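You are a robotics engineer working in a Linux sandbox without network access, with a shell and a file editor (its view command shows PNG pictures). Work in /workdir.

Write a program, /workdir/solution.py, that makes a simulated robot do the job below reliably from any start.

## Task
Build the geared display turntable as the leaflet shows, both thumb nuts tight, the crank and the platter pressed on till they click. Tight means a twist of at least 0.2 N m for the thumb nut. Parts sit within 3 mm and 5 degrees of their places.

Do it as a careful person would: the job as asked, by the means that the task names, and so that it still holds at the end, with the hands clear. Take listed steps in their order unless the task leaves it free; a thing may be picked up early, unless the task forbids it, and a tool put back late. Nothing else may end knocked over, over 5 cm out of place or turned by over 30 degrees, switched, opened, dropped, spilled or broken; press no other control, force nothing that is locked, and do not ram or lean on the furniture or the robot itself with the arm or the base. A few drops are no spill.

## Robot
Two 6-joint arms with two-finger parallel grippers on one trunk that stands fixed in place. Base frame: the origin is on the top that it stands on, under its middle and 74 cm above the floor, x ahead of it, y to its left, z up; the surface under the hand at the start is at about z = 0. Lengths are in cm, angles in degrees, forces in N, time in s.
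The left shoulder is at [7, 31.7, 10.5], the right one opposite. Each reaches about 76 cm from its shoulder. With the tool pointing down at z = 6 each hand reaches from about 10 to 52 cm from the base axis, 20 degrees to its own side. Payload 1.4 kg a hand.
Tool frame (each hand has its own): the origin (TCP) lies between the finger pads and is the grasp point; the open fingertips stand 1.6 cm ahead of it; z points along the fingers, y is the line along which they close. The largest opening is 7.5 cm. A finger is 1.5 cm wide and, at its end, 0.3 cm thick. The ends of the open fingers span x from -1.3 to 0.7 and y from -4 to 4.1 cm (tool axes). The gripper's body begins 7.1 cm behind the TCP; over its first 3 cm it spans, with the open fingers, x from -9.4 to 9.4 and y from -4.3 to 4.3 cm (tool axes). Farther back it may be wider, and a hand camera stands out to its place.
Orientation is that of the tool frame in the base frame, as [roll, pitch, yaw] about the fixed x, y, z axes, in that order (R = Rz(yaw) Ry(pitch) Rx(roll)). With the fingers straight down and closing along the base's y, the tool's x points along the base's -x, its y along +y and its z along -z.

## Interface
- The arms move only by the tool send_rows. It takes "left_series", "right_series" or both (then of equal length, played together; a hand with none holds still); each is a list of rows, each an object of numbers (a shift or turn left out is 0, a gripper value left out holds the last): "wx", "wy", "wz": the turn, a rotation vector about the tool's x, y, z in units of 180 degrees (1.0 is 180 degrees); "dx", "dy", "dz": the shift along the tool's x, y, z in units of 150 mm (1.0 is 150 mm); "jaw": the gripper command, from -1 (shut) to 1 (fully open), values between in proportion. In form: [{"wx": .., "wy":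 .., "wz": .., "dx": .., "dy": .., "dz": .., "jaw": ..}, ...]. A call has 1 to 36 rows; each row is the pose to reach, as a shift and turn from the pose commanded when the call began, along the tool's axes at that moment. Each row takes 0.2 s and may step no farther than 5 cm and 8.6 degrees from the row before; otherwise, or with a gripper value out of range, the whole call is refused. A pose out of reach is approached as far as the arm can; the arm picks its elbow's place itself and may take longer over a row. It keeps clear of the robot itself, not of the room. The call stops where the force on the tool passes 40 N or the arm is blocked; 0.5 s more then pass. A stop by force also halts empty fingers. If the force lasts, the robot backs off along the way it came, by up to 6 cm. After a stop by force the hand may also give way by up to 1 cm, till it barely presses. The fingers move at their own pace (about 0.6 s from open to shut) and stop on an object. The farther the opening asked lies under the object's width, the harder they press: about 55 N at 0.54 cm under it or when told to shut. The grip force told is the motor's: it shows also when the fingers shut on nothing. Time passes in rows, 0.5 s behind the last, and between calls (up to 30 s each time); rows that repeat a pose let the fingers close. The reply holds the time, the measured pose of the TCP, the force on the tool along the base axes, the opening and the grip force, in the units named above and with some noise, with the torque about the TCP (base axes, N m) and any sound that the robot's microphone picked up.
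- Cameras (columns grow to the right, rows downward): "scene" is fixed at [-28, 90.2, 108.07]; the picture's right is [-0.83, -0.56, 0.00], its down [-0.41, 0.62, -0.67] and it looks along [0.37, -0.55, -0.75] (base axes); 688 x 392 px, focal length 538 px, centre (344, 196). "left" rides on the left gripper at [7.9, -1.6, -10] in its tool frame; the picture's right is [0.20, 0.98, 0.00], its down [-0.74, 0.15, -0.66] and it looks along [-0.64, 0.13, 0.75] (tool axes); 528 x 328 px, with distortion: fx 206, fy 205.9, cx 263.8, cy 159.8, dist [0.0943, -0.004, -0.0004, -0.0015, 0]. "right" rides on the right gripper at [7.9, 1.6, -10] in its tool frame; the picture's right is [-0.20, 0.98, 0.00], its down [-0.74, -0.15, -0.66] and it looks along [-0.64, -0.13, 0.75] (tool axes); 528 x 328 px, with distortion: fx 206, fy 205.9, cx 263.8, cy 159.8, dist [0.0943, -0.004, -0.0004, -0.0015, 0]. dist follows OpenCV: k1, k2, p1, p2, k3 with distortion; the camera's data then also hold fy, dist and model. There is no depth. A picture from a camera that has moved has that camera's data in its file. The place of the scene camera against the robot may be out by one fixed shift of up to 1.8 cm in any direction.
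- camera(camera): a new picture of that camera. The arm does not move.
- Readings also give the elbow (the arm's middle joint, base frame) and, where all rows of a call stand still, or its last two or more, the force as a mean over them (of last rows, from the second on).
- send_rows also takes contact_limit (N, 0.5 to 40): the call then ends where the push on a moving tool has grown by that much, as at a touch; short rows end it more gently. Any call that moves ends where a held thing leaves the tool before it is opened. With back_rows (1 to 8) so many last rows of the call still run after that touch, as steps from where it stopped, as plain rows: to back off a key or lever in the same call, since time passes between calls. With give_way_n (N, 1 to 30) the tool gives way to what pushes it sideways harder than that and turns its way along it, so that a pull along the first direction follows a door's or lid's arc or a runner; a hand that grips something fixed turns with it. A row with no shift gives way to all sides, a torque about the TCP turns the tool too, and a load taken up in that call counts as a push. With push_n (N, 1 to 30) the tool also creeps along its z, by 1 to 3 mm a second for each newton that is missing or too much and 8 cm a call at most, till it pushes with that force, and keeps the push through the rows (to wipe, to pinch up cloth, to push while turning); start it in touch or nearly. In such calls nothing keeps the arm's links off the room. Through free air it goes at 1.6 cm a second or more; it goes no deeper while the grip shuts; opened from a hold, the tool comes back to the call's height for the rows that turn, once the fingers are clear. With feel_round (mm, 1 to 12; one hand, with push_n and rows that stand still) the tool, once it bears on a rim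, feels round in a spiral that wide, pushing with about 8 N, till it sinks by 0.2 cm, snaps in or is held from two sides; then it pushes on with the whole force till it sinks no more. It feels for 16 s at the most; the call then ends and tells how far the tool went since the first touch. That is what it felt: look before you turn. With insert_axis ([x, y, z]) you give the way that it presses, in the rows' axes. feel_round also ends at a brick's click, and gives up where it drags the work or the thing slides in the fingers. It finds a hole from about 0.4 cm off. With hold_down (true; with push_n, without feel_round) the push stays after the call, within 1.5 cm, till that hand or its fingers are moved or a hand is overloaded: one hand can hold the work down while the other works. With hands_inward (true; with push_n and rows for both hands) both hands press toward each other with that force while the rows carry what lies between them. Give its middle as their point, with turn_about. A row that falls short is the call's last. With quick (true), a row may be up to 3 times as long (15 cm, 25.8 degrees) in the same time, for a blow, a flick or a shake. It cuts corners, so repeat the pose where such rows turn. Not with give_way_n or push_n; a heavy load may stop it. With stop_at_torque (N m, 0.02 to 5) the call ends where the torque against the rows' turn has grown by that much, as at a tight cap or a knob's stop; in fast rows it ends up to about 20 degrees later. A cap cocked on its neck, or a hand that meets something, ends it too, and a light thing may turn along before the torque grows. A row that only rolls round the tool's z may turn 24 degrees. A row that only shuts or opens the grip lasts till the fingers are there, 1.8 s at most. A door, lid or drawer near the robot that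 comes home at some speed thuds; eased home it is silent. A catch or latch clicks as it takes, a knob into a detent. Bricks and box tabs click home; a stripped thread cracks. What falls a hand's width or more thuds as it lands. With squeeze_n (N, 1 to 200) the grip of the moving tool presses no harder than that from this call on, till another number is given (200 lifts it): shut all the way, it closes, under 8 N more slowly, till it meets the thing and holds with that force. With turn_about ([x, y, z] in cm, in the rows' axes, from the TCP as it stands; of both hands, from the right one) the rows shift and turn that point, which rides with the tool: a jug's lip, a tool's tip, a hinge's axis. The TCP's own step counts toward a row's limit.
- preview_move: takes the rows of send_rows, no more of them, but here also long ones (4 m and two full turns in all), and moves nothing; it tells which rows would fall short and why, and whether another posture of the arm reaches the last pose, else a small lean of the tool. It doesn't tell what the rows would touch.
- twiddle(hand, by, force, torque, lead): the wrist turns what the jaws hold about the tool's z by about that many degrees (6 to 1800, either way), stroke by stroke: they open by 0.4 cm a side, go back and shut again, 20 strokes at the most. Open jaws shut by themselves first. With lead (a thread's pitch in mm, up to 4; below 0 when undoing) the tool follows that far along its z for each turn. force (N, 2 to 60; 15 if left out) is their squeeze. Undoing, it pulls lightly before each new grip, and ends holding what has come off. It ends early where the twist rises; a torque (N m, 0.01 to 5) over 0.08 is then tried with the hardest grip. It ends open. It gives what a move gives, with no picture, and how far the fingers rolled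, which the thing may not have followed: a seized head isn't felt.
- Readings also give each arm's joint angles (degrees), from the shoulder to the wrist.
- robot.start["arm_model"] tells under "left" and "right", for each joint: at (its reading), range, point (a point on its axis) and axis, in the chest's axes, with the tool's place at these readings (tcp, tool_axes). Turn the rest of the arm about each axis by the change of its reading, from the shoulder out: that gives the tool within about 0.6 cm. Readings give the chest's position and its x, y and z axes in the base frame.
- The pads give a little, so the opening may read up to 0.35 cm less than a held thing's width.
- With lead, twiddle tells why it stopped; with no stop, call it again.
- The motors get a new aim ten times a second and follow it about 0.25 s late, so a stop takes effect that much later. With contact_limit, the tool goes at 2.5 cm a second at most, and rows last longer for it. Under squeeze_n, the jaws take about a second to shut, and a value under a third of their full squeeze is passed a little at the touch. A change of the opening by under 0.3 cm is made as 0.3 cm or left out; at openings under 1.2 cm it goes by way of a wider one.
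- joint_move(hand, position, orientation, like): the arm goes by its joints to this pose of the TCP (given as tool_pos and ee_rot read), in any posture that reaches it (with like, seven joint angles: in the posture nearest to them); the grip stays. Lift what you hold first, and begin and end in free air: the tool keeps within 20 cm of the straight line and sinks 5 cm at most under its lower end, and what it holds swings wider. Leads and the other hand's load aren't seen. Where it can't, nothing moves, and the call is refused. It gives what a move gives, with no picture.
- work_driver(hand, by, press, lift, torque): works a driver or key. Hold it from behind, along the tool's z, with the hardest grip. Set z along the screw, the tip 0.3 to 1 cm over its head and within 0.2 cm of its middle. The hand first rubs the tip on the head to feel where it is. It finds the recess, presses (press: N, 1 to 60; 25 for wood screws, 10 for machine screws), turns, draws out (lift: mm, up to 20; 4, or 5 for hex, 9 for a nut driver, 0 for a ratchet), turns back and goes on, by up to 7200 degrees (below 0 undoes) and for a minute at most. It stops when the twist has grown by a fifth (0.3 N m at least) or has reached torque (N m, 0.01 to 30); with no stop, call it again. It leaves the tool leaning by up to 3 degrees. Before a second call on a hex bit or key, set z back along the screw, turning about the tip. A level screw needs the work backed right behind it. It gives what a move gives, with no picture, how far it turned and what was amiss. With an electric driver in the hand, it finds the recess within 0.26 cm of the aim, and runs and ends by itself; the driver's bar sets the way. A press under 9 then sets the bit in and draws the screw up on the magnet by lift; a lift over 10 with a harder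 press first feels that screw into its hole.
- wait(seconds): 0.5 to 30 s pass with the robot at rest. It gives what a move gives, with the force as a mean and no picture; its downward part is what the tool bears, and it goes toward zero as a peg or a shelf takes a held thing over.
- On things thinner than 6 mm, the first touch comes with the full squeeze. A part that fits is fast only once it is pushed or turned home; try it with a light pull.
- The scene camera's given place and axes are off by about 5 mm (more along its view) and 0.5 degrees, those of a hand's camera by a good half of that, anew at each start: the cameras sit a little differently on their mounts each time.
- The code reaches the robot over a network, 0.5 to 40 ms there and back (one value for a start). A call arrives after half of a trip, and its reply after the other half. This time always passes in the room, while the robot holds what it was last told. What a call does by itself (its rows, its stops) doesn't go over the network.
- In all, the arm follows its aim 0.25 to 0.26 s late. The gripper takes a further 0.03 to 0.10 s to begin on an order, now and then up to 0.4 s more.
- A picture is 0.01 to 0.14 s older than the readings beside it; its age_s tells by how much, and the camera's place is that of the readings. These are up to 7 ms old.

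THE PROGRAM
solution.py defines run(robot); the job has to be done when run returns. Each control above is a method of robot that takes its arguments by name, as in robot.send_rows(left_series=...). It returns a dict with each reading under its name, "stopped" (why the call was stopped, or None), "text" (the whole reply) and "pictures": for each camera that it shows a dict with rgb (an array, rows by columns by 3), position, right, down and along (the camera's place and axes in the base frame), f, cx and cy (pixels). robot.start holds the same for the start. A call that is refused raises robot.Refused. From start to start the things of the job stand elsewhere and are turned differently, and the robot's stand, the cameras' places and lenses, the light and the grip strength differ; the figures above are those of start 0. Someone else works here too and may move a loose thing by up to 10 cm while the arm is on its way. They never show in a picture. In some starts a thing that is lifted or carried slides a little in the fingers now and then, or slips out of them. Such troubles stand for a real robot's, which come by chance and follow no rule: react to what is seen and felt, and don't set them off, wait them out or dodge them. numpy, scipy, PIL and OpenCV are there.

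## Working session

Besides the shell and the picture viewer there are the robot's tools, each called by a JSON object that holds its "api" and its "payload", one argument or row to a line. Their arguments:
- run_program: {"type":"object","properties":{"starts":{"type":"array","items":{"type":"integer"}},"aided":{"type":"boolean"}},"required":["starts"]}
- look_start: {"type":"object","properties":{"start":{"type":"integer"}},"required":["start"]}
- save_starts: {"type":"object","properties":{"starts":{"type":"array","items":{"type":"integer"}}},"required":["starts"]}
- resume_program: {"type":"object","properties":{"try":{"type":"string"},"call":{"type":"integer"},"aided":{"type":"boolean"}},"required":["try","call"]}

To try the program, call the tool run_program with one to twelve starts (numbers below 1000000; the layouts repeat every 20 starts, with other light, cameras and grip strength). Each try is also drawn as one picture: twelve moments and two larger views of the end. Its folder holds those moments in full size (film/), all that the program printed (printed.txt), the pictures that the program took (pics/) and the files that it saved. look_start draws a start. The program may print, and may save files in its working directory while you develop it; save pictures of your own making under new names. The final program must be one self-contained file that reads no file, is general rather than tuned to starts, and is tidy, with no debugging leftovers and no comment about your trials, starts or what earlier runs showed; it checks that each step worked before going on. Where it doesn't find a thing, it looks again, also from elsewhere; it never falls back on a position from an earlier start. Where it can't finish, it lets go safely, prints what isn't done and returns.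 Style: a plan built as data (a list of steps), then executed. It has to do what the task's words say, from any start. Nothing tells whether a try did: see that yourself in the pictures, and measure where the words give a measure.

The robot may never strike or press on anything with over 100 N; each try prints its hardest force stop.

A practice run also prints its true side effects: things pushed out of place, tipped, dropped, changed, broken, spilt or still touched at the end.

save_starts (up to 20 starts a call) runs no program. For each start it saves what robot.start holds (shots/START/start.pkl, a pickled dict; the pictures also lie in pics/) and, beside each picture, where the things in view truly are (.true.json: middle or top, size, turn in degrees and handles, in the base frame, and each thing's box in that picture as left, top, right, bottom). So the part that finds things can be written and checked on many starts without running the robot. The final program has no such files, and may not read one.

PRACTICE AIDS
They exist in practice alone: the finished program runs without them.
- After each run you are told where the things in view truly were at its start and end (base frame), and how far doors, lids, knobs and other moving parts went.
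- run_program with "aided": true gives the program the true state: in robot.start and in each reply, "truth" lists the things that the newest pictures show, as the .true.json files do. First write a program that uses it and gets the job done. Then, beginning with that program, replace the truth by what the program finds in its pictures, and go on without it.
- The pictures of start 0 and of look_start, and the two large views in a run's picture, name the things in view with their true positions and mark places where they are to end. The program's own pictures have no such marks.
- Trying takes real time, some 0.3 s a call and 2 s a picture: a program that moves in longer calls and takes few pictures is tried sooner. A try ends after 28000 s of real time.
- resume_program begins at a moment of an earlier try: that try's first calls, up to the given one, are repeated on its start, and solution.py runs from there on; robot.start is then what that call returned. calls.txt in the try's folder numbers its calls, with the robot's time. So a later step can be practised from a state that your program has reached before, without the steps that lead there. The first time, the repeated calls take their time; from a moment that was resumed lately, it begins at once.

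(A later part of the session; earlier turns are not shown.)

```bash
cd /workdir; cat src/h_tracing.py; cat src/e_kit.py
```

```text
# ---------------------------------------------------------------- looking for what has moved or fallen

def flipped(part, T):
    return T @ pose(UP * part.kind.height, turn((np.pi, 0, 0)))


class Tracing(Eyes):
    """Finds things again after they were moved or dropped."""

    def standing_out(self, kind, view):
        """Per pixel: above 0 where it differs from its surroundings as the part would, 0 where known things explain that."""
        usual = cv2.medianBlur(view.rgb.clip(0, 255).astype(np.uint8), 2 * int(24 * kind.spot.radius) + 1)
        odd = likeness(kind.spot.colour, view.rgb) * np.clip(norm(view.rgb - usual) / 40, 0, 1)
        pixels = np.stack(np.meshgrid(*[np.arange(0.5, n, 2) for n in view.size]), -1)
        rays, ground = view.rays(pixels), view.on_plane(pixels, 0)
        depth, paint, owner = cast(self.standing() + view.hands, view.eye, rays)
        height = np.where(owner < 0, 0, view.eye[2] + rays[:, 2] * np.minimum(depth, 999))
        relief = (height + paint).reshape(pixels.shape[:2]).astype(np.float32)
        plain = cv2.morphologyEx(relief, cv2.MORPH_GRADIENT, np.ones((3, 3))) < 0.1
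        plain &= ((height < 2) & (ground[:, 0] > 9) & (ground[:, 0] < self.leaflet() + 3)).reshape(plain.shape)
        return ((odd - 0.3) * cv2.resize(plain.astype(np.float32), odd.shape[::-1])).astype(np.float32)

    def tumbles(self, kind, views, last):
        """The poses near the last known one, standing or lying, in which a part best covers what stands out, with their scores."""
        random, middle = np.random.default_rng(0), kind.body.middle
        corners, maps = kind.corners - middle, [self.standing_out(kind, view) for view in views]
        points = random.uniform(corners.min(0) - 0.9, corners.max(0) + 0.9, (20000, 3))
        depth = kind.telltale.distance(points + middle)
        points = np.vstack([points[depth < 0][:40], points[(depth > 0.4) & (depth < 0.9)][:40]])

        def resting_height(at, R):
            return self.floor_at(at) - (R.as_matrix()[:, 2] @ corners.T).min(1)

        def score(at, R, step=1):
            world = np.einsum('nij,kj->nki', R.as_matrix(), points[::step]) + at[:, None]
            inside, outside = np.split(np.mean([sample(m, v.project(world)) * v.sees(at)[:, None] for m, v in zip(maps, views)], 0), 2, 1)
            afloat = at[:, 2] - resting_height(at, R)
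            return inside.mean(1) - outside.clip(0).mean(1) - (-0.35 - afloat).clip(0) - 0.03 * at[:, 2]

        n = 40000
        tilts = random.normal(0, min(0.2, 0.7 / kind.body.reach), n) + 90 * DEG * (random.random(n) < 0.6) * (kind.height > kind.spot.radius)
        R = Rotation.from_rotvec(unit(random.normal(size=(n, 3)) * (1, 1, 0)) * tilts[:, None]) * \
            Rotation.from_rotvec(np.outer(random.normal(bearing(last[:3, 0]), 15, n), UP), degrees=True)
        at = last[:3, 3] + random.normal(0, 6, (n, 3))
        at[:, 2] = resting_height(at, R) + random.exponential(0.5, n)
        value = score(at, R, 4)
        for spread, count, room in ((0.5, 200, 0.6), (0.35, 80, 0.8), (0.25, 40, 1), (0.15, 20, 1), (0.1, 16, 1), (0.06, 12, 1)):
            best = np.repeat(leaders(at, value, room, count), 40)
            steps = random.normal(0, spread, (2, len(best), 3)) * (np.arange(len(best)) % 40 > 0)[:, None]
            at, R = at[best] + steps[0], Rotation.from_rotvec(steps[1] * 1.3 / kind.body.reach) * R[best]
            value = score(at, R)
        return [(value[k], pose(at[k], R[k].as_matrix()) @ pose(-middle)) for k in leaders(at, value, 1, 5)]

    def nearest_hand(self, point):
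        return min(self.hands.values(), key=lambda hand: norm(hand.shoulder - point))

    def nearest_fixture(self, point):
        return min(self.fixtures, key=lambda fixture: fixture.beyond(point))

    def study(self, hand, target, swings=(0, 50, -50)):
        """Pictures of target from several sides; a fixture that should be there but is in none of them is found anew."""
        fixture = self.nearest_fixture(target)
        self.park(self.other(hand))
        views = [self.look(hand, fixture) for _ in self.visit(hand, np.r_[target[:2], 1], swings)]
        fixture.in_sight = any(view.anchor for view in views)
        if views and not fixture.in_sight and fixture.beyond(target) < 0:
            views, fixture.in_sight = self.find_fixture(hand, fixture, views), True
        return views

    def recognise(self, part, views, near):
        """The pose of a part that these pictures show near a pose, standing or fallen; or None."""
        kind, guesses = part.kind, self.standing_guesses(part, views, near[:3, 3])
        fallen = sorted([(score - 0.1 * sum(norm(apply(T, kind.body.middle) - p) < 1.5 for p in part.sightings), T)
                         for score, T in self.tumbles(kind, views, near)], key=lambda option: -option[0])
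        fits = [self.fit_part(part, views, T, spread_of(0.3, 7, lever=-T[:3, :3] @ kind.body.middle)) for _, T in fallen]
        if kind is not AXLE:
            guesses += [(fit.T, spread_of(0.15, 1.5)) for fit in fits if fit.share > 0.5]
        T = self.best_guess(part, views, guesses, 12 if kind in (AXLE, BRIDGE) else 5)
        if T is None and kind is AXLE and fallen[0][0] > 0.14:      # two parallel edges prove little by themselves
            T = fits[0].T
            part.sightings.append(apply(T, kind.body.middle))
        return T

    def search(self, part, seat):
        """Looks for a part on its seat and around where it was last known, then farther and farther afield."""
        last = part.T
        afield = sorted(itertools.product((20, 34), range(-45, 46, 18), [0]), key=lambda p: norm(p - last[:3, 3]))
        for k, target in enumerate([last[:3, 3]] * 2 + list(np.array(afield, float))):
            views = self.study(self.nearest_hand(target), target, (25, -80, 80, -25) if k == 1 else (0, 50, -50))
            if not views:
                continue
            T = self.best_guess(part, views, [(self.base.T @ seat, spread_of((0.08, 0.08, 0.3), (2, 2, 1)))], 12)
            T = self.recognise(part, views, pose(target, last[:3, :3])) if T is None else T
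            if T is not None:
                part.put(flipped(part, T) if part.kind in REVERSIBLE and lean(T) > 90 else T, self.nearest_fixture(T[:3, 3]))
                return
        raise Trouble('the %s is nowhere to be seen' % part.name)


# ---------------------------------------------------------------- the kit, as the leaflet draws it

RED_X, YELLOW_X, BLUE_X, STUD_X = -4.5, -0.5, 3.5, 8.8      # along the base
PLATE_TOP, FOOT_TOP, BUSH_TOP, STUD_TOP = 1.0, 1.7, 2.3, 5.6
TRAY_FLOOR = 0.5
AXLE_TOP, RED_TOP, BLUE_TOP, BRIDGE_SEAT, NUT_SEAT = 5.3, 6.1, 7.3, 4.2, 4.7
RACK_PLACES = [(x, -6.2, 0.8) for x in (-1, 3, 7)]
PEGS = [(-7.2, 4), (-0.5, 4), (7, 4), (-3.8, -1.4), (3, -1.4)]
BRIDGE_REST = (0, -7.2, 1.4)


def base_solids():
    solids = [block((-10.8, 10.8), (-4.8, 4.8), (0.3, PLATE_TOP), 'flank', top='plate', trust=(1, 0.4))]
    for x, colour in ((RED_X, 'red'), (YELLOW_X, 'yellow'), (BLUE_X, 'blue')):
        solids += [Cylinder(1.12, PLATE_TOP, PLATE_TOP + 0.01, colour, (x, 0), trust=(1, 0, 0)),
                   Cylinder(0.68, PLATE_TOP, BUSH_TOP - 0.02, 'brass', (x, 0), trust=(1, 1, 0.5)),
                   bore(0.32, BUSH_TOP - 0.02, (x, 0), 0.3)]
    corners = np.arange(6) * np.pi / 3
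    for x in (-STUD_X, STUD_X):
        solids += [prism(np.c_[x + 0.97 * np.cos(corners), 0.97 * np.sin(corners)], PLATE_TOP, FOOT_TOP,
                         'steel', 'bright', trust=(0.5, 0), step=0.25),
                   Cylinder(0.29, FOOT_TOP, STUD_TOP - 0.02, 'steel', (x, 0), trust=(0.7, 0.7, 0))]
    return solids


def tray_solids(x, y):
    walls = [((-x, x), (-y, 0.3 - y)), ((-x, x), (y - 0.3, y)), ((-x, 0.3 - x), (-y, y)), ((x - 0.3, x), (-y, y))]
    return [block((-x, x), (-y, y), (0, TRAY_FLOOR), 'tray', trust=(0, 1), step=0.7)] + \
        [block(*wall, (0, 0.9), 'tray', trust=(1, 0), step=0.7) for wall in walls]


def pinion(z0, z1, colour):
    return Wheel(14, 1.55, 1.15, (0.21, 0.40), z0, z1, 'dark ' + colour, colour)


def wheel(z0, z1, colour):
    return Wheel(26, 2.75, 2.35, (0.23, 0.38), z0, z1, 'dark ' + colour, colour, phase=0.5)


def shaft(z0, z1, colour):
    return [Cylinder(0.58, z0, z1, 'dark ' + colour, top=colour, trust=(1, 1, 0.3)), bore(0.29, z1)]


def hub(radius, z1, paint):
    return Cylinder(radius, 0, z1, paint, trust=(0.3, 0.3, 0.3))


Spot = namedtuple('Spot', 'colour height radius')


class Kind:
    """A sort of part, with its origin under its middle.

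    grip is its width between the fingers and the height of their tips. spot is the disc of colour that gives it away,
    and telltale the body that has this colour. plain is the part without what tells how it is turned.
    """

    def __init__(self, name, side, solids, grip, spot):
        self.name, self.side, self.spot = name, side, spot
        self.width, self.grasp = grip[0], UP * grip[1]
        self.body = self.telltale = Body(name, solids)
        self.plain = Body(name, [s.toothless(0.5) if isinstance(s, Wheel) else s for s in solids])
        self.wheels = [s for s in solids if isinstance(s, Wheel)]
        self.corners = np.vstack([s.corners() for s in solids])
        self.height = self.corners[:, 2].max()


AXLE = Kind('axle', 'left', [Cylinder(0.295, 0.03, 4.28, 'steel', top='bright')], (0.6, 2.6), Spot('steel', 2, 0.3))
DOUBLE_GEAR = Kind('double gear', 'left', [
    wheel(0, 0.8, 'yellow'), pinion(0.8, 1.7, 'yellow'), Cylinder(0.55, 1.7, 1.8, 'yellow', trust=(0, 0, 0)),
    bore(0.29, 1.8)], (3.05, 0.9), Spot('yellow', 0.6, 2.6))
SMALL_GEAR = Kind('small gear', 'left', [pinion(0, 0.77, 'red'), *shaft(0.77, 3.76, 'red')], (1.2, 2.0), Spot('red', 0.6, 1.4))
TALL_GEAR = Kind('tall gear', 'left', [hub(0.6, 0.95, 'dark blue'), wheel(0.95, 1.7, 'blue'), *shaft(1.7, 4.98, 'blue')],
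                 (1.2, 3.0), Spot('blue', 1.4, 2.6))
SPACER = Kind('spacer', 'left', [Cylinder(0.78, 0, 2.48, 'black', top='soot'), bore(0.32, 2.48)],
              (1.6, 1.35), Spot('black', 1.25, 0.9))
BRIDGE_HOLES = [(-STUD_X, 0.33), (YELLOW_X, 0.33), (STUD_X, 0.33), (RED_X, 0.63), (BLUE_X, 0.63)]
BRIDGE = Kind('bridge', 'right', [block((-10, 10), (-1.32, 1.32), (0, 0.5), 'sheet', top='bright', trust=(1, 0.4)),
                                  *(bore(radius, 0.5, (x, 0)) for x, radius in BRIDGE_HOLES)], (2.6, -0.15), Spot('black', 0.5, 0.6))
BRIDGE.telltale = Body('holes', [Cylinder(radius, 0.4, 0.6, 'hole', (x, 0)) for x, radius in BRIDGE_HOLES])
BRIDGE_GRASPS = [((-2.4, 0, -0.3), 0), ((-4.5, 0, -0.3), 1), ((0, 0, -0.1), 2), ((2.4, 0, -0.1), 5),
                 ((-2.4, 0, 0.1), 7)]       # each with its drawback
NUT = Kind('thumb nut', 'right', [hub(0.7, 0.55, 'brass'), Cylinder(1.27, 0.55, 1.4, 'brass', top='dark brass'),
                                  bore(0.28, 1.4, trust=0.3)],
           (2.55, 0.45), Spot('yellow', 1.0, 1.3))
CRANK = Kind('crank', 'right', [hub(0.93, 0.38, 'dark red'), Cylinder(1.78, 0.38, 1.2, 'red'),
                                Cylinder(0.4, 1.5, 2.75, 'black', (-1.2, 0))], (3.6, 0.3), Spot('red', 0.9, 1.8))
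PLATTER = Kind('platter', 'right', [
    hub(0.9, 1.0, 'white'), Cylinder(4.0, 1.0, 1.5, 'white'), Cylinder(0.69, 1.5, 3.6, 'knob', trust=(0.6, 0.6, 0))],
    (1.4, 1.9), Spot('white', 1.3, 4.0))
CRANK.plain = Body('crank', CRANK.body.solids[:2])
REVERSIBLE = (AXLE, SPACER)

BASE = [Body('base', base_solids())]
GEAR_TRAY = [Body('gear tray', tray_solids(11.07, 9.57), by_tint=True),
             Body('rack', [block((-2.42, 8.42), (-7, -5.4), (TRAY_FLOOR, 1.9), 'rack', top='bright', trust=(1, 0.5)),
                           *(bore(0.33, 1.9, at[:2], 0) for at in RACK_PLACES)]),
             Body('pegs', [Cylinder(0.22, TRAY_FLOOR, 1.8, 'rack', at, trust=(0, 0, 0)) for at in PEGS])]
PLATTER_TRAY = [Body('platter tray', tray_solids(12.07, 10.57), by_tint=True),
                Body('posts', [Cylinder(0.55, TRAY_FLOOR, 1.3, 'tray', at, trust=(0, 0, 0)) for at in ((-7, 5.5), (5.5, 4))]
                     + [block((x - 0.5, x + 0.5), (-9.1, -5.3), (TRAY_FLOOR, 1.4), 'tray', trust=(0, 0)) for x in (-6.5, 6.5)])]


# ---------------------------------------------------------------- the robot's own shape

TIPS = np.array([0.0, 0.0, 1.6])
FINGER_SECTIONS = [(1.6, 0.66, -0.41, 0.0, 0.27), (0.4, 0.70, -1.53, 0.0, 0.465), (-1.13, 0.71, -2.88, 0.08, 0.73),
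                   (-3.0, 0.73, -4.57, 0.19, 1.485), (-4.6, 0.74, -5.61, 0.2, 2.14)]   # z, two x, inner and outer y


def finger(side):
    rings = [[(near, side * inner, z), (near, side * outer, z), (far, side * outer, z), (far, side * inner, z)]
             for z, near, far, inner, outer in FINGER_SECTIONS]
    lengthwise, tip = [(i, i + 4, 1) for i in range(4)], [(i, (i + 1) % 4, 1) for i in range(4)]
    solids = [Hull(a + b, 'finger', edges=lengthwise + (tip if k == 0 else []), step=0.15)
              for k, (a, b) in enumerate(zip(rings, rings[1:]))]
    return Body('finger %d' % side, solids + [block((-6.5, 0.9), sorted((0, side * 2.9)), (-7, -4.6), 'finger', trust=(0, 0))])


def finger_points():
    z, near, far, _, outer = np.array(FINGER_SECTIONS[::-1] + [(1.6, 0.66, -0.41, 0.0, 0.27)]).T
    points = []
    for level in (1.6, 1.1, 0.5, -0.2, -1.1, -2, -3, -4.6):
        a, b, y = (np.interp(level, z, v) for v in (near, far, outer))
        points += [(x, y, level) for x in np.linspace(a, b, int((a - b) / 0.8) + 2)] + [(a, 0, level), (b, 0, level)]
    return np.array(points)


FINGERS = {side: finger(side) for side in (-1, 1)}
FINGER_POINTS = finger_points()
PALM = Body('palm', [block((-9.4, 0.9), (-6.5, 6.5), (-11, -6.3), 'finger', trust=(0, 0)),
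                     block((-8, -1), (-3.5, 3.5), (-24, -11), 'finger', trust=(0, 0))])
HAND_BALLS = np.array([(x, y, -8.6, 2.0) for x in (-7.4, -4.2, -1) for y in (-3.6, 0, 3.6)]
                      + [(x, y, -11, 2.6) for x in (3, 7.3) for y in (-1.4, 1.4)]
                      + [(-4.5, 0, -13, 3.8), (6.5, 0, -13.5, 3.2)])      # x, y, z and radius in the tool's frame
MAST = Body('mast', [Cylinder(5.5, 0, 7, 'unknown', trust=(0, 0, 0)), Cylinder(3, 7, 150, 'unknown', trust=(0, 0, 0))])


def hand_bodies(T, width):
    return [FINGERS[side].at(T @ pose((0, side * width / 2, 0))) for side in (-1, 1)] + [PALM.at(T)]
```

```bash
cd /workdir; cat src/i_handling.py
```

```text
# ---------------------------------------------------------------- picking and placing

PAD = np.array([0.1, 0.0, 1.6])     # where a gripped part's axis leaves the fingertips
RISE = 5.5      # from this far above, the hand comes straight down to a grip or a seat
PITCHES = (0, 10, 20, 30, -10, 40)
STEEP_PITCHES = (0, 15, -15, 30, -30, 38, -38, 46, -46, 55, -55, 75, -75, 90, -90)      # for a part that leans or lies
Grip = namedtuple('Grip', 'hand point pitch taking placing')


def grasp_pose(point, T, heading, pitch):
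    """The tool's pose with its fingertips at a point of a part that stands at T."""
    R = tipped(T[:3, 2]) @ attitude(heading, pitch)
    return pose(apply(T, point + UP * 0.5 * abs(np.sin(pitch * DEG))) + UP * 0.2 * norm(T[:2, 2]) - R @ PAD, R)


def levelled(T):
    return pose(T[:3, 3], yawed(bearing(T[:3, 0])))


def opening_for(kind):
    return kind.width + 1.4


class Handling(Tracing):
    """Takes parts from the trays and brings them onto their seats."""

    def ease(self, hand, part, tool, clearance, spare=0, rise=RISE):
        """How well the hand can work at this pose and rise from it: 6 at best, -inf if it cannot."""
        low = hand.joints_for(tool)
        room = 0 if low is None else min(hand.room(low), hand.chain.range[5, 1] - abs(low[5]) - spare)
        over = hand.joints_for(shifted(tool, UP * rise), low) if room > 1 else None
        high = self.above(hand, tool, low) if over is not None and hand.room(over) > 0.5 else None
        if high is None:
            return -np.inf
        fingers, rest, own = clearance(low, opening_for(part.kind), part.kind.width)
        rest = min(rest, *clearance(high, opening_for(part.kind))[1:])
        if fingers < 0.05 or rest < 0.4 or own < -3:
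            return -np.inf
        leeway = 1.5 if own > 4.5 else hand.leeway(high, (over, low))
        cramped = np.inf if leeway < 0.5 else 3 * (1.5 - leeway) + max(0, 1.5 - own) / 3
        return min(fingers, 0.5) * 5 + min(rest, 1.5) + min(room, 12) / 6 - max(0, 4 - room) - cramped

    def best_heading(self, hand, part, T, point, pitch, choices, spare=0):
        """The worth of the best of some (heading, cost) for a grip on a part at T, and that heading."""
        clearance, best = self.surroundings(hand, but=part), (-np.inf, 0.0)
        tools = {heading: grasp_pose(point, T, heading, pitch) for heading, _ in choices}
        for cost, heading in sorted((cost + (180 - lean(tools[heading])) / 24, heading) for heading, cost in choices):
            if best[0] > 6 - cost:
                break
            if lean(tools[heading]) > 118:
                best = max(best, (self.ease(hand, part, tools[heading], clearance, spare) - cost, heading))
        return best

    def round_grip(self, hand, part, start, seat, pitch):
        def around(T, tried=()):
            outward = bearing(T[:3, 3] - hand.shoulder)
            headings = (outward if lean(T) < 30 else bearing(T[:3, 2])) + np.arange(-180, 180, 15)
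            swings = [abs(wrapped(bearing(tipped(T[:3, 2]) @ attitude(heading)[:, 1]) - 90 - outward)) for heading in headings]
            repeats = [sum(old.hand is hand and abs(wrapped(old.taking - heading)) < 10 for old in tried) for heading in headings]
            return [(heading, swing / 150 + repeat) for heading, swing, repeat in zip(headings, swings, repeats) if swing < 110]

        point = part.kind.grasp
        placing = self.best_heading(hand, part, seat, point, pitch, around(seat), 15 * bool(part.kind.wheels))
        taking = self.best_heading(hand, part, start, point, pitch, around(start, part.grips)) if np.isfinite(placing[0]) else placing
        return taking[0] + placing[0], Grip(hand, point, pitch, taking[1], placing[1])

    def bridge_grip(self, hand, part, start, seat, pitch):
        """The bridge is gripped across; the fingers may come a little askew and square it as they shut."""
        options = []
        for way, (point, drawback) in itertools.product((0, 180), BRIDGE_GRASPS):
            placing = self.best_heading(hand, part, seat, point, pitch, [(bearing(seat[:3, 0]) + way, drawback)])
            skews = [(bearing(start[:3, 0]) + way + skew, abs(skew) / 6) for skew in range(-12, 13, 4)]
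            taking = self.best_heading(hand, part, start, point, pitch, skews) if np.isfinite(placing[0]) else placing
            options.append((taking[0] + placing[0], Grip(hand, point, pitch, taking[1], placing[1])))
        return max(options, key=lambda option: option[0])

    def plan_grip(self, part, seat=None):
        """The best grip that serves both to take the part and to bring it to a seat, or None; without a seat, just to take it."""
        nearer = self.nearest_hand(part.T[:3, 3])
        nearer.send([nearer.aim] * 3, opening=opening_for(part.kind))       # the robot's guard goes by the present opening
        choose, starts = self.bridge_grip if part.kind is BRIDGE else self.round_grip, [self.upright(part)]
        if part.kind in REVERSIBLE and lean(part.T) > 45:
            starts.append(flipped(part, part.T))
        best = (-np.inf, None, starts[0])
        for pitch in PITCHES if lean(part.T) < 10 else STEEP_PITCHES:
            if best[0] > 10.5 - abs(pitch) / 12:
                break
            for hand, start in itertools.product(self.hands.values(), starts):
                best = max(best, (*choose(hand, part, start, start if seat is None else seat, pitch), start), key=lambda option: option[0])
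        if best[2] is not starts[0]:
            part.put(best[2])
        return best[1]

    def upright(self, part):
        return part.T if lean(part.T) > 2.5 else levelled(part.T)

    def refit_standing(self, hand, part, spread, thorough):
        """Looks at a part that is to be picked; tells whether it is where it was thought to be."""
        view = self.look(hand, part.carrier)
        T, spin = part.T, 2.5 if part.kind.wheels or part.kind is BRIDGE or lean(part.T) > 10 else 0.5
        root = spread_of((spread, spread, 0.12), (2.5, 2.5, spin))
        if part.kind is AXLE and lean(T) < 10:
            root = spread_of((spread / 2, spread / 2, 0.1), (1, 1, spin))
        fit = self.fit_part(part, [view], T, root, thorough)
        if fit.share < 0.5 or fit.found < 14:
            return False
        part.put(hand.T @ hand.mount @ inverse(view.T) @ fit.T)
        return True

    def pick(self, part, grip):
        hand, opening, fallen = grip.hand, opening_for(part.kind), lean(part.T) > 45

        def tool(lift=0.0):
            T = self.upright(part)
            held = grasp_pose(grip.point, T, grip.taking, grip.pitch)
            return shifted(held, (UP if fallen else T[:3, 2]) * lift)

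        above = apply(part.T, part.kind.corners)[:, 2].max() - apply(part.T, grip.point)[2] + 1.2
        part.grips.append(grip)
        self.park(self.other(hand))
        self.go(hand, tool(min(RISE, above + 2.5)), opening=opening + 2)
        if not self.refit_standing(hand, part, 0.4, True):
            raise Trouble('the %s is not where it was' % part.name)
        hand.send([hand.aim] * 2, opening=opening)
        self.move(hand, self.line(hand, tool(above), 1.0))
        self.refit_standing(hand, part, 0.15, False)
        self.move(hand, self.line(hand, tool(), 0.6))
        self.refit_standing(hand, part, 0.1, False)
        hand.settle(self.line(hand, tool())[-1], TIPS, across=0.06, height=0.08)
        if fallen:
            hand.bear_down(TIPS, 0.5, 2)
        local, up = inverse(hand.T) @ part.T, UP if fallen else part.T[:3, 2]
        hand.send([hand.aim] * 3, opening=0, squeeze_n=200)
        if not hand.holds(part.kind):
            raise Trouble('the fingers missed the %s' % part.name)
        part.carrier, part.grip, part.share = hand, grip, float(fallen)
        part.local = part.grasped = self.between_pads(part, local)
        part.picked = part.local if part.kind is AXLE and not fallen else None     # its faint edges fit in many places
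        self.move(hand, self.line(hand, shifted(hand.T, up * 1.8), 0.3), learn=False, rest=0)

    def set_down(self, part):
        """Leaves the held part, leaning as it does, on a free patch that both hands reach if there is one."""
        hand, points = part.carrier, GROUND.reshape(-1, 3).copy()
        points[:, 2] = self.floor_at(points) + 0.35
        free = (np.min([body.distance(points) for body in self.standing()], 0) > 0.3) & (self.base.beyond(points) > 0)
        free &= (points[:, 0] > 14) & (points[:, 0] < self.leaflet())
        room = cv2.distanceTransform(free.reshape(GROUND.shape[:2]).astype(np.uint8), cv2.DIST_L2, 3) * CELL
        clearance, own = self.surroundings(hand), apply(part.local, part.kind.corners)
        places = GROUND[::3, ::3][room[::3, ::3] > 3]
        for place, swing in itertools.product(sorted(places, key=lambda p: norm((p - (27, 0, 0)) * (2, 1, 0))), (0, 45, -45, 80, -80)):
            T = pose(rotation=yawed(bearing(place - hand.shoulder) + swing + 90 - bearing(hand.T[:3, 1])) @ hand.T[:3, :3])
            corners = apply(T, own)
            T[:3, 3] = np.r_[place[:2] - corners[:, :2].mean(0), self.floor_at(place) - corners[:, 2].min()]
            if sample(room, (apply(T, own)[:, 1::-1] - GROUND[0, 0, 1::-1]) / CELL).min() > 2.2 and \
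                    self.ease(hand, part, shifted(T, UP * 0.6), clearance) > 3:
                self.go(hand, shifted(T, UP * 1.5))
                hand.bear_down(TIPS, 2.5, 3)
                self.open_up(hand, part)
                part.lose()
                self.rise(hand, 3)
                return
        raise Trouble('there is no room to set the %s down' % part.name)

    @staticmethod
    def open_up(hand, part):
        hand.send([hand.slack()] * 2)
        hand.send([hand.aim] * 2, opening=opening_for(part.kind))

    @staticmethod
    def between_pads(part, local):
        """A part's pose in the tool's frame once the pads have centred and squared it."""
        grasp = apply(local, part.grip.point)
        R = turn(np.cross(local[:3, 2], unit(local[:3, 2] * (1, 0, 1)))) @ local[:3, :3]
        if part.kind is BRIDGE:
            R = turn(np.cross(R[:, 0], unit(R[:, 0] * (1, 0, 1)))) @ R
        return pose(grasp * (1, 0, 1) - R @ part.grip.point, R)

    def post(self, watcher, part, target, busy):
        """Takes the free hand to where its camera best complements the working one."""
        worker = self.other(watcher)
        busy = worker.shell(*busy)
        clearance, around = self.surroundings(watcher), self.standing()
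        own = target - (worker.T @ worker.mount)[:3, 3]

        def blur(sight, share=1.0):
            known = 1e-6 * np.eye(3)
            for way, weight in ((own, 2.0), (sight, share)):
                sideways = unit(np.cross(way, UP))
                upward = np.cross(sideways, unit(way))
                known = known + weight / (way @ way) * (np.outer(sideways, sideways) + 0.12 * np.outer(upward, upward))
            return (np.diag(np.linalg.inv(known)) @ (1, 1, 0.1)) ** 0.5

        outward, options = bearing(target - watcher.shoulder), []
        for swing, pitch, distance, across in itertools.product(range(-75, 76, 25), (5, 20, 35, 50), (18, 22, 26, 31, 36), (-0.7, 0, 0.7)):
            T = self.viewpoint(watcher, target, outward + swing, pitch, distance, (across, -0.25))
            if T[2, 3] > 6 and apart(np.c_[apply(T, HAND_BALLS[:, :3]), HAND_BALLS[:, 3]], busy[0]) > 2:
                options.append((blur(target - (T @ watcher.mount)[:3, 3]) * (1 + abs(swing) / 600), T))
        view, chosen, least = self.with_hands(copy.copy(watcher.lens), watcher), None, np.inf
        view.passing = [body for body in view.passing if body.name != part.name]
        for hope, T in sorted(options, key=lambda o: o[0]):
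            if hope > least:
                break
            q = watcher.joints_for(T)
            if q is None or watcher.chain.room(q) < 3 or min(clearance(q, watcher.width)) < 2 or watcher.keeps_off(q, busy) < 0.5:
                continue
            view.T = T @ watcher.mount
            edges = apply(part.T, part.body().outline(view.eye)[0])
            plate = apply(self.base.T, self.base.shapes[0].outline(view.eye)[0])
            share = view.shows(edges[::3]).mean() * view.shows(np.array([target]), around).mean()
            value = blur(target - view.eye, share ** 2 * min(1, view.shows(plate[::5]).mean() / 0.7) ** 2 + 1e-3)
            value *= 1 + sum(np.exp(-(norm(view.eye - used) / 8) ** 2) for used in part.posts)
            if value < least:
                try:
                    way = self.route(watcher, T)
                except Trouble:
                    continue
                if all(watcher.keeps_off(q, busy) > 0 for q in way):
                    chosen, least = way, value
        if chosen:
            back = chosen[-2::-1] + [watcher.q]
            self.move(watcher, chosen)
            watcher.way_back = back
            part.posts.append((watcher.T @ watcher.mount)[:3, 3])

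    def stereo(self, hands):
        views = [view for view in [self.look(hand, self.base) for hand in hands] if view.anchor]
        if not views:
            raise Trouble('the base is not where it was')
        for view in views:
            view.T = self.base.T @ view.relative
            self.with_hands(view, view.hand)
        return views

    @staticmethod
    def doubt_at(view, point, depth):
        """The covariance of where a view places a thing at point; its distance is the least sure."""
        carry, sight = carried(point - view.eye), np.r_[unit(point - view.eye), 0, 0, 0]
        return carry @ view.doubt @ carry.T + depth ** 2 * np.outer(sight, sight)

    def refit_held(self, hand, part, views, sure):
        """Finds where the part is over the base; it lies in the fingers as it did, unless it fits clearly better otherwise."""
        tool, wary = views[-1].T @ inverse(hand.mount) if views[-1].hand is hand else hand.T, part.picked is not None
        if wary and not sure:
            part.local = part.grasped = part.picked
        T = tool @ self.between_pads(part, part.grasped)
        axes = np.c_[np.cross(tool[:3, 1], T[:3, 2]), tool[:3, 1], T[:3, 2]]
        lever = T[:3, 3] - apply(tool, (0, 0, 1))
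        spin = 0.5 if part.kind is BRIDGE else 2.0
        own = self.doubt_at(views[-1], T[:3, 3], 0.15)
        both = own + self.doubt_at(views[0], T[:3, 3], 0.3)

        def attempt(slide, pivot, thorough):
            root = spread_of((slide / 2 if wary else slide, 0.035, 1.3 * slide), (0.55, pivot, spin), axes, lever)
            return self.fit_part(part, views, T, root, thorough, None if views[0].hand is hand else np.linalg.cholesky(both))

        fit = attempt(0.07, 1.0, False) if sure else attempt(0.2, 1.5, True)
        if fit.share < max(0.6, part.share - 0.08) and not (wary and sure):
            slid = attempt(0.4, 5.0, True)
            if slid.share > fit.share + (0.15 if wary else 0.05):
                fit, sure = slid, False
        if fit.share < 0.4 or fit.found < 14:
            if not (sure or wary):
                raise Trouble('the %s is not seen in the fingers' % part.name)
            return
        part.local, part.share = inverse(tool) @ fit.T, fit.share
        part.amends = nudged(fit.T, own @ np.linalg.solve(both, fit.slip)) @ inverse(hand.T @ part.local)
        if not sure:
            part.grasped = part.local

    def meshed(self, part, T):
        """T turned the least that lets the part's teeth pass between those of its neighbour."""
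        for other in self.parts:
            if other.fitted and other.kind is DOUBLE_GEAR and part.kind.wheels:
                own = part.kind.wheels[0]
                mate = next(w for w in other.kind.wheels if w.pitch != own.pitch)
                toward = bearing(other.T[:3, 3] - T[:3, 3]) * DEG
                places = [(angle - bearing(U[:3, 0]) * DEG - w.first) / w.pitch
                          for angle, U, w in ((toward, T, own), (toward + np.pi, other.T, mate))]
                return T @ pose(rotation=turn(UP * wrapped(sum(places) - 0.5, 1.0) * own.pitch))
        return T

    def refit_fitted(self, part, views):
        """Finds how a part on the base leans and is turned just now."""
        play = 0.3 if part.kind in (BRIDGE, SPACER, NUT) else 1.3
        root = spread_of((0.03, 0.03, 0.05), (play, play, 0.2 if part.kind is BRIDGE else 2))
        fit = self.fit_part(part, views, part.T, root, thorough=False)
        if fit.share > 0.55 and fit.found > 14:
            part.put(fit.T)

    def lined_up(self, part, spot):
        """Where the held part should be for its origin to lie at a spot of the base."""
        T, goal = part.T, self.base.T @ pose(spot)
        if part.kind is BRIDGE:
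            return goal
        return self.meshed(part, pose(goal[:3, 3], turn(np.cross(T[:3, 2], UP)) @ T[:3, :3]))

    def joints_to(self, part, spot):
        hand = part.carrier
        goal = hand.joints_for(self.lined_up(part, spot) @ inverse(part.T) @ hand.T, hand.q)
        if goal is None:
            raise Trouble('the %s cannot be brought to its place' % part.name)
        return goal

    def hover(self, part, spot, hole, height, across):
        """Brings the part to that height on the arc that leads through spot; tells whether it was there already."""
        hand, point = part.carrier, apply(part.local, hole)
        goal = self.joints_to(part, spot)
        goal[SHOULDER] += height / hand.chain.jacobian(goal, point)[1][2, SHOULDER]
        way, before = gap(hand.tool(goal), hand.T), hand.q
        if norm(way[:3]) > 0.4 or norm(way[3:]) > 2 * DEG:
            self.move(hand, self.line(hand, hand.tool(goal), 0.5))
        hand.settle(goal, point, across, spin=0.3 if part.kind is BRIDGE else 0.8 if part.kind.wheels else 4.0)
        return before is hand.q

    def watch(self, part, sure=True):
        """Looks at the held part over the base with both cameras."""
        if not part.carrier.holds(part.kind):
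            raise Trouble('the %s has left the fingers' % part.name)
        views = self.stereo([self.other(part.carrier), part.carrier])
        self.refit_held(part.carrier, part, views, sure)
        return views

    def sink(self, part, spot, force):
        """Lowers the held part along its pin to a spot; tells whether it got there."""
        hand = part.carrier
        if part.T[2, 3] - spot[2] > 0.4:
            goal = hand.tool(self.joints_to(part, spot + UP * 0.2))
            self.move(hand, self.line(hand, goal, 0.2), learn=False)
        return hand.bear_down(TIPS, part.T[2, 3] - spot[2], force)

    def plan_strokes(self, part, last):
        """The hand, pitch and falling headings of the longest clear stroke about a nut."""
        best = (-np.inf,)
        for hand, pitch in itertools.product((last, self.other(last)), (10, 20, 30)):
            cost = 40 * (hand is not last) + pitch
            if best[0] >= 180 - cost:
                continue
            clearance, T = self.surroundings(hand, but=part), levelled(part.T)
            headings = bearing(T[:3, 3] - hand.shoulder) + np.arange(114, -115, -6)
            eases = [self.ease(hand, part, grasp_pose(NUT.grasp, T, heading, pitch), clearance, rise=3) for heading in headings]
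            for count in range(31, 7, -1):
                spans = np.lib.stride_tricks.sliding_window_view(eases, count).min(1)
                if spans.max() > 3.5:
                    first = (spans - 0.01 * abs(np.arange(len(spans)) - len(spans) // 2)).argmax()
                    best = max(best, (6 * (count - 1) - cost, hand, pitch, headings[first:first + count]), key=lambda b: b[0])
                    break
        if len(best) == 1:
            raise Trouble('no hand can turn the %s' % part.name)
        return best[1:]
```

```bash
cd /workdir; cat src/h_seeing.py
```

```text
# ---------------------------------------------------------------- finding things

CELL = 0.5
GROUND = np.stack(np.meshgrid(np.arange(0, 52, CELL), np.arange(-56, 62, CELL), [0.8], indexing='ij'), -1)[:, :, 0]
WOOD = COLOUR[PAINT['wood']]


def from_above(view):
    """The table's colours on the ground grid, and how much each cell's is worth."""
    points = GROUND.reshape(-1, 3)
    seen = view.shows(points).reshape(GROUND.shape[:2])
    seen = cv2.erode(seen.astype(np.uint8), np.ones((5, 5)), borderValue=1)
    return sample(view.rgb, view.project(GROUND)), seen * np.clip((55 - norm(GROUND - view.eye)) / 25, 0, 1) ** 2


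def white_balance(views):
    """Gains that give the table, which fills most of the pictures, its usual hue."""
    colours = np.vstack([rgb[(worth > 0.3) & (GROUND[..., 0] < 42)] for rgb, worth in map(from_above, views)])
    colours = colours[(colours.max(1) < 245) & (colours.max(1) > 70)]
    warmth = colours[:, 0] / colours[:, 2].clip(1)
    wood = colours[warmth > np.percentile(warmth, 40)]
    gains = np.median(WOOD / wood.clip(1) * (wood.sum(1) / WOOD.sum())[:, None], 0)
    return gains / gains.mean()


def ground_map(views):
    """Per cell: how unlike wood it is, how dark, how red and how blue; and how well it was seen."""
    total, weight = 0, 0
    for rgb, worth in map(from_above, views):
        if not worth.any():
            continue
        hue, light = tint(rgb), rgb.sum(-1)
        warmth = hue[..., 0] - hue[..., 2]
        burnt = np.clip((rgb.max(-1) - 235) / 20, 0, 1)
        unlike = np.clip((np.maximum(72 - 45 * burnt - warmth, warmth - 170)) / 40, 0, 1)
        woody = (worth * (1 - unlike) + 1e-4).astype(np.float32)
        usual = cv2.GaussianBlur(light * woody, (0, 0), 12) / cv2.GaussianBlur(woody, (0, 0), 12)
        marks = [unlike, np.clip((0.8 - light / usual) / 0.25, 0, 1) * unlike,
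                 np.clip((hue[..., 0] - hue[..., 1] - 90) / 90, 0, 1), np.clip((-warmth - 70) / 90, 0, 1)]
        total, weight = total + np.stack(marks, -1) * worth[..., None], weight + worth
    return (total / (weight[..., None] + 1e-6)).astype(np.float32), np.clip(weight * 4, 0, 1).astype(np.float32)


def ground_places(marks, seen, fixture, allowed, count=2):
    """The likeliest (x, y, yaw) of a fixture on the ground map."""
    offsets = np.stack(np.meshgrid(*[np.arange(-17, 17.1, CELL)] * 2, [0], indexing='ij'), -1)[:, :, 0]
    is_base, found = fixture.name == 'base', []

    def mean(image, mask):
        return cv2.filter2D(image * seen, -1, (mask / mask.sum()).astype(np.float32), borderType=cv2.BORDER_CONSTANT)

    for yaw in np.arange(0, 360 if is_base else 180, 4):
        own = (offsets @ yawed(yaw))[..., :2]
        out = (abs(own) - fixture.size).max(-1)
        inside, rim, outside = out < -0.4, (out < -0.4) & (out > -2.5), (out > 0.4) & (out < 2)
        if is_base:
            score = mean(marks[..., 1] - 0.3, rim) + mean(0.6 - marks[..., 1], outside) + mean(marks[..., 0] - 0.5, inside)
            for x, k in ((RED_X, 2), (BLUE_X, 3)):
                score += np.clip(mean(marks[..., k] - marks[..., 5 - k], norm(own - (x, 0)) < 1.7), -0.1, 0.1)
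        else:
            light = marks[..., 0] - marks[..., 1] * (1 - marks[..., 2] - marks[..., 3])
            score = mean(light - 0.5, rim) + mean(0.5 - light, outside) + mean(light - 0.5, inside)
        score[~allowed] = -9
        k = np.unravel_index(score.argmax(), score.shape)
        found.append((score[k], np.r_[GROUND[k][:2], yaw]))
    places = []
    for score, place in sorted(found, key=lambda f: -f[0]):
        if all(norm(place[:2] - p[:2]) > 4 or abs(wrapped(place[2] - p[2], 360 if is_base else 180)) > 25 for _, p in places):
            places.append((score, place))
    return places[:count]


def likeness(colour, rgb):
    """0 to 1: how much each pixel looks like a paint."""
    hue, light = tint(rgb), rgb.sum(-1)
    red, warmth = hue[..., 0] - hue[..., 1], hue[..., 0] - hue[..., 2]
    usual = np.median(light)
    measure = {'red': (red - 100) / 90, 'blue': (-warmth - 70) / 90,
               'yellow': np.minimum(hue[..., 1] - hue[..., 2] - 85, 170 - red) / 60,
               'black': np.minimum((0.5 - light / usual) / 0.15, (90 - abs(warmth)) / 40),
               'steel': cv2.erode(np.minimum((light / usual - 0.3) / 0.15, (130 - abs(warmth - 25)) / 40), np.ones((3, 3))),
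               'white': (light / usual - 0.6) * np.clip((130 - abs(warmth)) / 70, 0, 1)}
    return np.clip(measure[colour], 0, 1)


def spots(spot, views, around, floor, count=6):
    """Places within 24 cm of around where the pictures agree on a disc of that colour and size, the best first."""
    steps = np.arange(-24, 24.1, 0.25)
    grid = np.stack(np.meshgrid(around[0] + steps, around[1] + steps, [floor + spot.height], indexing='ij'), -1)[:, :, 0]
    radius = np.hypot(*np.meshgrid(*[np.arange(-20, 21) * 0.25] * 2))
    inside = (radius < spot.radius - 0.1) & (radius > spot.radius - 1.3)
    outside = (radius > spot.radius + 0.15) & (radius < spot.radius + 0.8)
    kernel = (inside / inside.sum() - outside / outside.sum()).astype(np.float32)
    total, weight = 0, 0.15
    for view in views:
        coarse = view.shows(grid[::4, ::4].reshape(-1, 3)).reshape(grid[::4, ::4].shape[:2])
        seen = cv2.resize(cv2.erode(coarse.astype(np.float32), np.ones((2, 2))), grid.shape[1::-1])
        like = sample(likeness(spot.colour, view.rgb).astype(np.float32), view.project(grid))
        worth = seen * np.minimum(1, 25 / norm(grid - view.eye)) ** 2
        total, weight = total + like * worth, weight + worth
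    score = cv2.filter2D((total / weight).astype(np.float32), -1, kernel)
    peaks = np.argwhere((score == cv2.dilate(score, np.ones((7, 7)))) & (score > 0.04))
    return [grid[i, j, :2] for i, j in sorted(peaks, key=lambda k: -score[tuple(k)])[:count]]


def turned_to_match(part, T, views, around):
    """T turned about its z so that the part's teeth, or its handle, lie as the pictures show them."""
    kind = part.kind
    if kind is CRANK:
        turns = [T @ pose(rotation=yawed(a)) for a in range(0, 360, 10)]
        handle = kind.body.solids[-1]
        levels = [(*handle.at, z) for z in np.linspace(handle.z0 + 0.2, handle.z1 - 0.1, 4)]
        return min(turns, key=lambda U: sum((sample(v.rgb, v.project(apply(U, levels))).max(-1)).sum() for v in views))
    angles, yaws = np.arange(0, 360, 1.5) * DEG, np.arange(-90, 90, 0.25) * DEG
    agreement = -1e-3 * abs(yaws)
    for toothed in kind.wheels:
        radius, teeth, wave = np.mean(toothed.radii), 2 * np.pi / toothed.pitch, 0
        ring = apply(T, np.c_[radius * np.cos(angles), radius * np.sin(angles), np.full(len(angles), toothed.z1 + 0.02)])
        for view in views:
            seen = view.shows(ring, around + [kind.plain.at(T)])
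            if seen.sum() > 20:
                vivid = np.ptp(sample(view.rgb, view.project(ring[seen])), axis=-1)
                wave = wave + (vivid - vivid.mean()) @ np.exp(1j * teeth * (angles[seen] - toothed.first))
        agreement = agreement + np.cos(teeth * yaws - np.angle(wave)) * (wave != 0)
    return T @ pose(rotation=yawed(yaws[agreement.argmax()] / DEG))


class Eyes(Table):
    """Finds the base, the trays and the parts with the hands' cameras."""

    NOISE = np.diag(np.r_[[0.025] * 3, [0.07 * DEG] * 3] ** 2)

    def with_hands(self, view, hand):
        other, to_camera = self.other(hand), inverse(hand.mount)
        view.riding = hand_bodies(to_camera, hand.width) + \
            [part.body(to_camera @ part.local) for part in self.parts if part.carrier is hand]
        view.passing = hand_bodies(other.T, other.width) + [part.body() for part in self.parts if part.carrier is other]
        return view

    def snap(self, hand):
        view = self.with_hands(hand.picture(), hand)
        view.anchor = None
        return view

    def marks(self, fixture):
        """What places a camera against a fixture: its own edges and those of the parts fitted to it."""
        return fixture.bodies() + [part.body() for part in self.parts if part.fitted and part.carrier is fixture]

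    def look(self, hand, fixture):
        """A picture whose camera is placed by the fixture in it; view.anchor is None if that failed."""
        view = self.snap(hand)
        for search in (False, True):
            view.T, H = hand.camera(fixture)
            spread = H @ self.belief.P @ H.T + self.NOISE
            if search:
                wide = spread_of((0.8, 0.8, 0.3), (0.7, 0.7, 4), lever=view.eye - fixture.T[:3, 3])
                spread = spread + wide @ wide.T
            if self.anchor(view, fixture, np.linalg.cholesky(spread), enough=0.72 + search):
                break
        fixture.in_sight = bool(view.anchor)
        return view

    def locate(self, hand, fixture):
        """As look, where the fixture has to be seen."""
        view = self.look(hand, fixture)
        if not view.anchor:
            raise Trouble('the %s is not where it was' % fixture.name)
        return view

    def anchor(self, view, fixture, root, enough=2.0):
        """Fits the camera to a fixture and tells the belief. A lost part may lie on the fixture and hide some of it."""
        start, lost = view.T, [part.body() for part in self.parts if part.carrier is None and fixture.beyond(part.T[:3, 3]) < 0]
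        fit = Fitter([view], self.standing() + lost, root, marks=self.marks(fixture)).run(3, enough)
        if fit.share < (0.4 if lost and fit.found > 200 else 0.5) or fit.found < 22:
            view.T = start
            return False
        relative = inverse(fixture.T) @ fit.T
        noise = np.linalg.inv(fit.certainty * (1 if fixture is self.base else 0.15) + np.diag(np.r_[[1 / 20] * 3, [1.0] * 3] ** 2)) + self.NOISE

        def observe():
            camera, H = view.hand.camera(fixture)
            return gap(fixture.T @ relative, camera), H

        miss, H = observe()
        if miss @ np.linalg.solve(H @ self.belief.P @ H.T + noise, miss) > 40:
            fixture.may_have_moved(1.0, 5.0)
            self.belief.loosen(view.hand.play, np.full(6, 0.2))
        self.belief.update(observe, noise)
        H = observe()[1]
        view.anchor, view.relative, view.doubt = fixture, relative, H @ self.belief.P @ H.T + self.NOISE
        view.T = fixture.T @ relative
        return True

    def fit_mount(self, hand, views):
        """Finds where the camera truly sits from the fingers in its pictures."""
        own = [copy.copy(view) for view in views]
        for view in own:
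            view.T, view.riding, view.passing = hand.told_mount, [], []
        fingers = Body('fingers', [s.moved((0, side * views[0].width / 2, 0)) for side in (-1, 1) for s in FINGERS[side].solids])
        fit = Fitter(own, [PALM], spread_of(0.3, 0.25, lever=-hand.told_mount[:3, 3]), body=fingers).run(3)
        if fit.share > 0.5:
            self.belief.reset(hand.mounting, gap(inverse(fit.T) @ hand.told_mount, hand.told_mount),
                              np.diag(np.r_[[0.04] * 3, [0.15 * DEG] * 3] ** 2))

    def sweep(self, hand, nearer):
        """Pictures of the hand's half of the table."""
        side, views = np.sign(hand.shoulder[1]), []
        for x, y, heading in ((27, 31, 0), (25, 33, 70), (27, 39, -70), (25, 25, -80), (24, 14, -30), (24, 9, -85)):
            self.go(hand, pose((x - nearer, side * y, 16), attitude(side * heading, 5)), opening=FULL_OPENING)
            views.append(self.snap(hand))
        self.park(hand)
        return views

    def viewpoint(self, hand, target, heading, pitch, distance, pixel=(0, -0.27)):
        """The tool's pose that puts target at a place in the picture (in focal lengths from its centre)."""
        R = attitude(heading, pitch)
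        eye = np.asarray(target) - distance * R @ hand.mount[:3, :3] @ unit((*pixel, 1))
        return pose(eye - R @ hand.mount[:3, 3], R)

    def visit(self, hand, target, swings=(0, 50, -50)):
        """Takes the camera to see target from several sides; yields at each."""
        for swing in swings:
            for distance, pitch, less in itertools.product((29, 26, 23), (8, 20, 32), (1, 0.5)):
                T = self.viewpoint(hand, target, bearing(target - hand.shoulder) + swing * less, pitch, distance)
                q = hand.joints_for(T)
                if q is not None and hand.chain.room(q) > 3 and T[2, 3] > 11 and \
                        min(self.surroundings(hand)(q, FULL_OPENING)) > 2.5:
                    self.go(hand, T, opening=FULL_OPENING)
                    yield
                    break

    def settle_on(self, view, fixture, places):
        """Takes the first of some rough places for a fixture that bears a close fit."""
        start, fits = view.T, []
        for place in places:
            view.T, T = start, pose((*place[:2], 0), yawed(place[2]))
            marks = [mark.at(T @ inverse(fixture.T) @ mark.T) for mark in self.marks(fixture)]
            fit = Fitter([view], marks, spread_of((0.7, 0.7, 1.2), 2.5, lever=view.eye - T[:3, 3]), marks=marks).run(3)
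            fits.append((fit.found * fit.share, fit, place))
        _, fit, place = max(fits, key=lambda f: f[0])
        view.T = start
        if fit.share < 0.58 or fit.found < 40:
            return False
        self.belief.reset(fixture.state, place, np.diag([25.0, 25.0, 100.0]))
        view.T, fixture.known = fit.T, True
        return self.anchor(view, fixture, spread_of(0.5, 1.5), enough=0)

    def free_ground(self, fixture, side=0):
        allowed = (GROUND[..., 0] > 8) & (GROUND[..., 0] < 42) & (GROUND[..., 1] * side >= 0)
        for other in self.fixtures:
            if other.known and other is not fixture:
                allowed &= other.beyond(GROUND) > 2
        return allowed

    def find_fixture(self, hand, fixture, views):
        """Picks a fixture out of overview pictures and studies it from several sides."""
        side = 0 if fixture is self.base else hand.shoulder[1]
        allowed, known, fixture.known = self.free_ground(fixture, side), fixture.known, False
        overview = ground_map(views)
        for _ in range(3):
            rough = ground_places(*overview, fixture, allowed)[0][1]
            studied, near = [], allowed & (norm(GROUND[..., :2] - rough[:2]) < 7)
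            allowed = allowed & ~near
            for _ in self.visit(hand, np.r_[rough[:2], 1]):
                if fixture.known:
                    view = self.look(hand, fixture)
                else:
                    view = self.snap(hand)
                    places = [p for _, p in ground_places(*ground_map([view]), fixture, near)]
                    places += [p + (0, 0, 180) for p in places]
                    if fixture is self.trays['right']:      # it looks the same both ways round
                        places = [p for p in places if abs(wrapped(p[2] - bearing(fixture.T[:3, 0]))) <= 90]
                    self.settle_on(view, fixture, places)
                studied.append(view)
            if fixture.known:
                return [view for view in studied if view.anchor]
        fixture.known = known
        raise Trouble('the %s was not found' % fixture.name)

    def fit_part(self, part, views, T, root, thorough=True, slip=None):
        """Fits a part to pictures; thorough also searches around T and for the way it is turned."""
        around = self.standing(but=part)
        if thorough and (part.kind.wheels or part.kind is CRANK):
            rough = Fitter(views, around, root, body=part.kind.plain.at(T, part.name), slip=slip).run(2).T
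            T = turned_to_match(part, rough, views, around)
            root = np.linalg.cholesky(root @ root.T + np.diag([0, 0, 0, 0, 0, (3 * DEG) ** 2]))
            return Fitter(views, around, root, body=part.body(T), slip=slip).run(0)
        return Fitter(views, around, root, body=part.body(T), slip=slip).run(3, 2.0 if thorough else 0.6)

    def floor_at(self, points):
        on_tray = np.any([tray.beyond(points) < -0.2 for tray in self.trays.values()], 0)
        return np.where(on_tray, TRAY_FLOOR, PLATE_TOP * (self.base.beyond(points) < -0.2))

    def standing_guesses(self, part, views, around):
        """Where a part may be standing, each with the spread of that guess."""
        tray = self.trays[part.kind.side]
        if part.kind is BRIDGE:
            root = spread_of((0.25, 0.2, 0.1), (0.5, 0.3, 0.7), tray.T[:3, :3])
            return [(tray.T @ pose(rotation=yawed(a)) @ pose(BRIDGE_REST, yawed(b)), root) for a in (0, 180) for b in (0, 180)]
        taken = [other.T[:2, 3] for other in self.parts if other is not part and isinstance(other.carrier, Fixture)]
        if part.kind is AXLE:
            places = [T for T in (tray.T @ pose(at) for at in RACK_PLACES) if all(norm(T[:2, 3] - q) > 1 for q in taken)]
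            return [(T, spread_of(0.08, 1)) for T in places]
        places = [p for p in spots(part.kind.spot, views, around, TRAY_FLOOR, 8)
                  if all(norm(p - q) > 1.3 for q in taken) and p[0] < self.leaflet() + 6 and self.base.beyond(p) > -3]
        return [(pose((*p, self.floor_at(p))), spread_of((0.35, 0.35, 0.12), (3, 3, 0.5))) for p in places[:4]]

    def best_guess(self, part, views, guesses, least, enough=np.inf):
        """The pose, fitted from one of the guesses, that the pictures bear out best; None if they bear out none."""
        best, most = None, least
        for T, root in guesses:
            fits = [self.fit_part(part, [view], T, root) for view in views]
            worth = sum(max(0, fit.share - 0.5) * min(fit.found, 45) for fit in fits)
            if worth > most:
                best, most = max(fits, key=lambda fit: (fit.share - 0.4) * min(fit.found, 45)).T, worth
            if most > enough:
                break
        return best

    def survey(self, nearer):
        """Finds the base, the trays and the parts; nearer shifts the viewpoints toward the robot."""
        for part in self.parts:
            part.lose()
        for hand in self.hands.values():
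            self.park(hand)
        sweeps = {side: self.sweep(hand, nearer) for side, hand in self.hands.items()}
        for side, hand in self.hands.items():
            hand.gains = hand.gains * white_balance(sweeps[side])
            for view in sweeps[side]:
                view.balance(hand.gains)
            self.fit_mount(hand, sweeps[side][::2])
        for side, hand in self.hands.items():
            if self.base.known:
                for _ in self.visit(hand, self.base.T[:3, 3] + UP):
                    self.look(hand, self.base)
            else:
                self.find_fixture(hand, self.base, sweeps['left'] + sweeps['right'])
            studied = self.find_fixture(hand, self.trays[side], sweeps[side])
            self.park(hand)
            for view in studied:
                view.T = view.anchor.T @ view.relative
            for part in self.parts:
                if part.kind.side == side and part.kind is not AXLE:
                    guesses = self.standing_guesses(part, studied, self.trays[side].T[:3, 3])
                    T = self.best_guess(part, studied, guesses, 4, np.inf if part.kind is BRIDGE else 14)
                    if T is None:
                        part.local = self.trays[side].T
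                    else:
                        part.put(T, self.trays[side])
        if any(part.kind is BRIDGE and part.carrier and part.local[1, 3] > 0 for part in self.parts):
            self.belief.x[self.trays['right'].state][2] += 180
            for part in self.parts:
                if part.carrier is self.trays['right']:
                    part.local = pose(rotation=yawed(180)) @ part.local
        for part, place in zip([p for p in self.parts if p.kind is AXLE], RACK_PLACES):
            part.carrier, part.local = self.trays['left'], pose(place)
```

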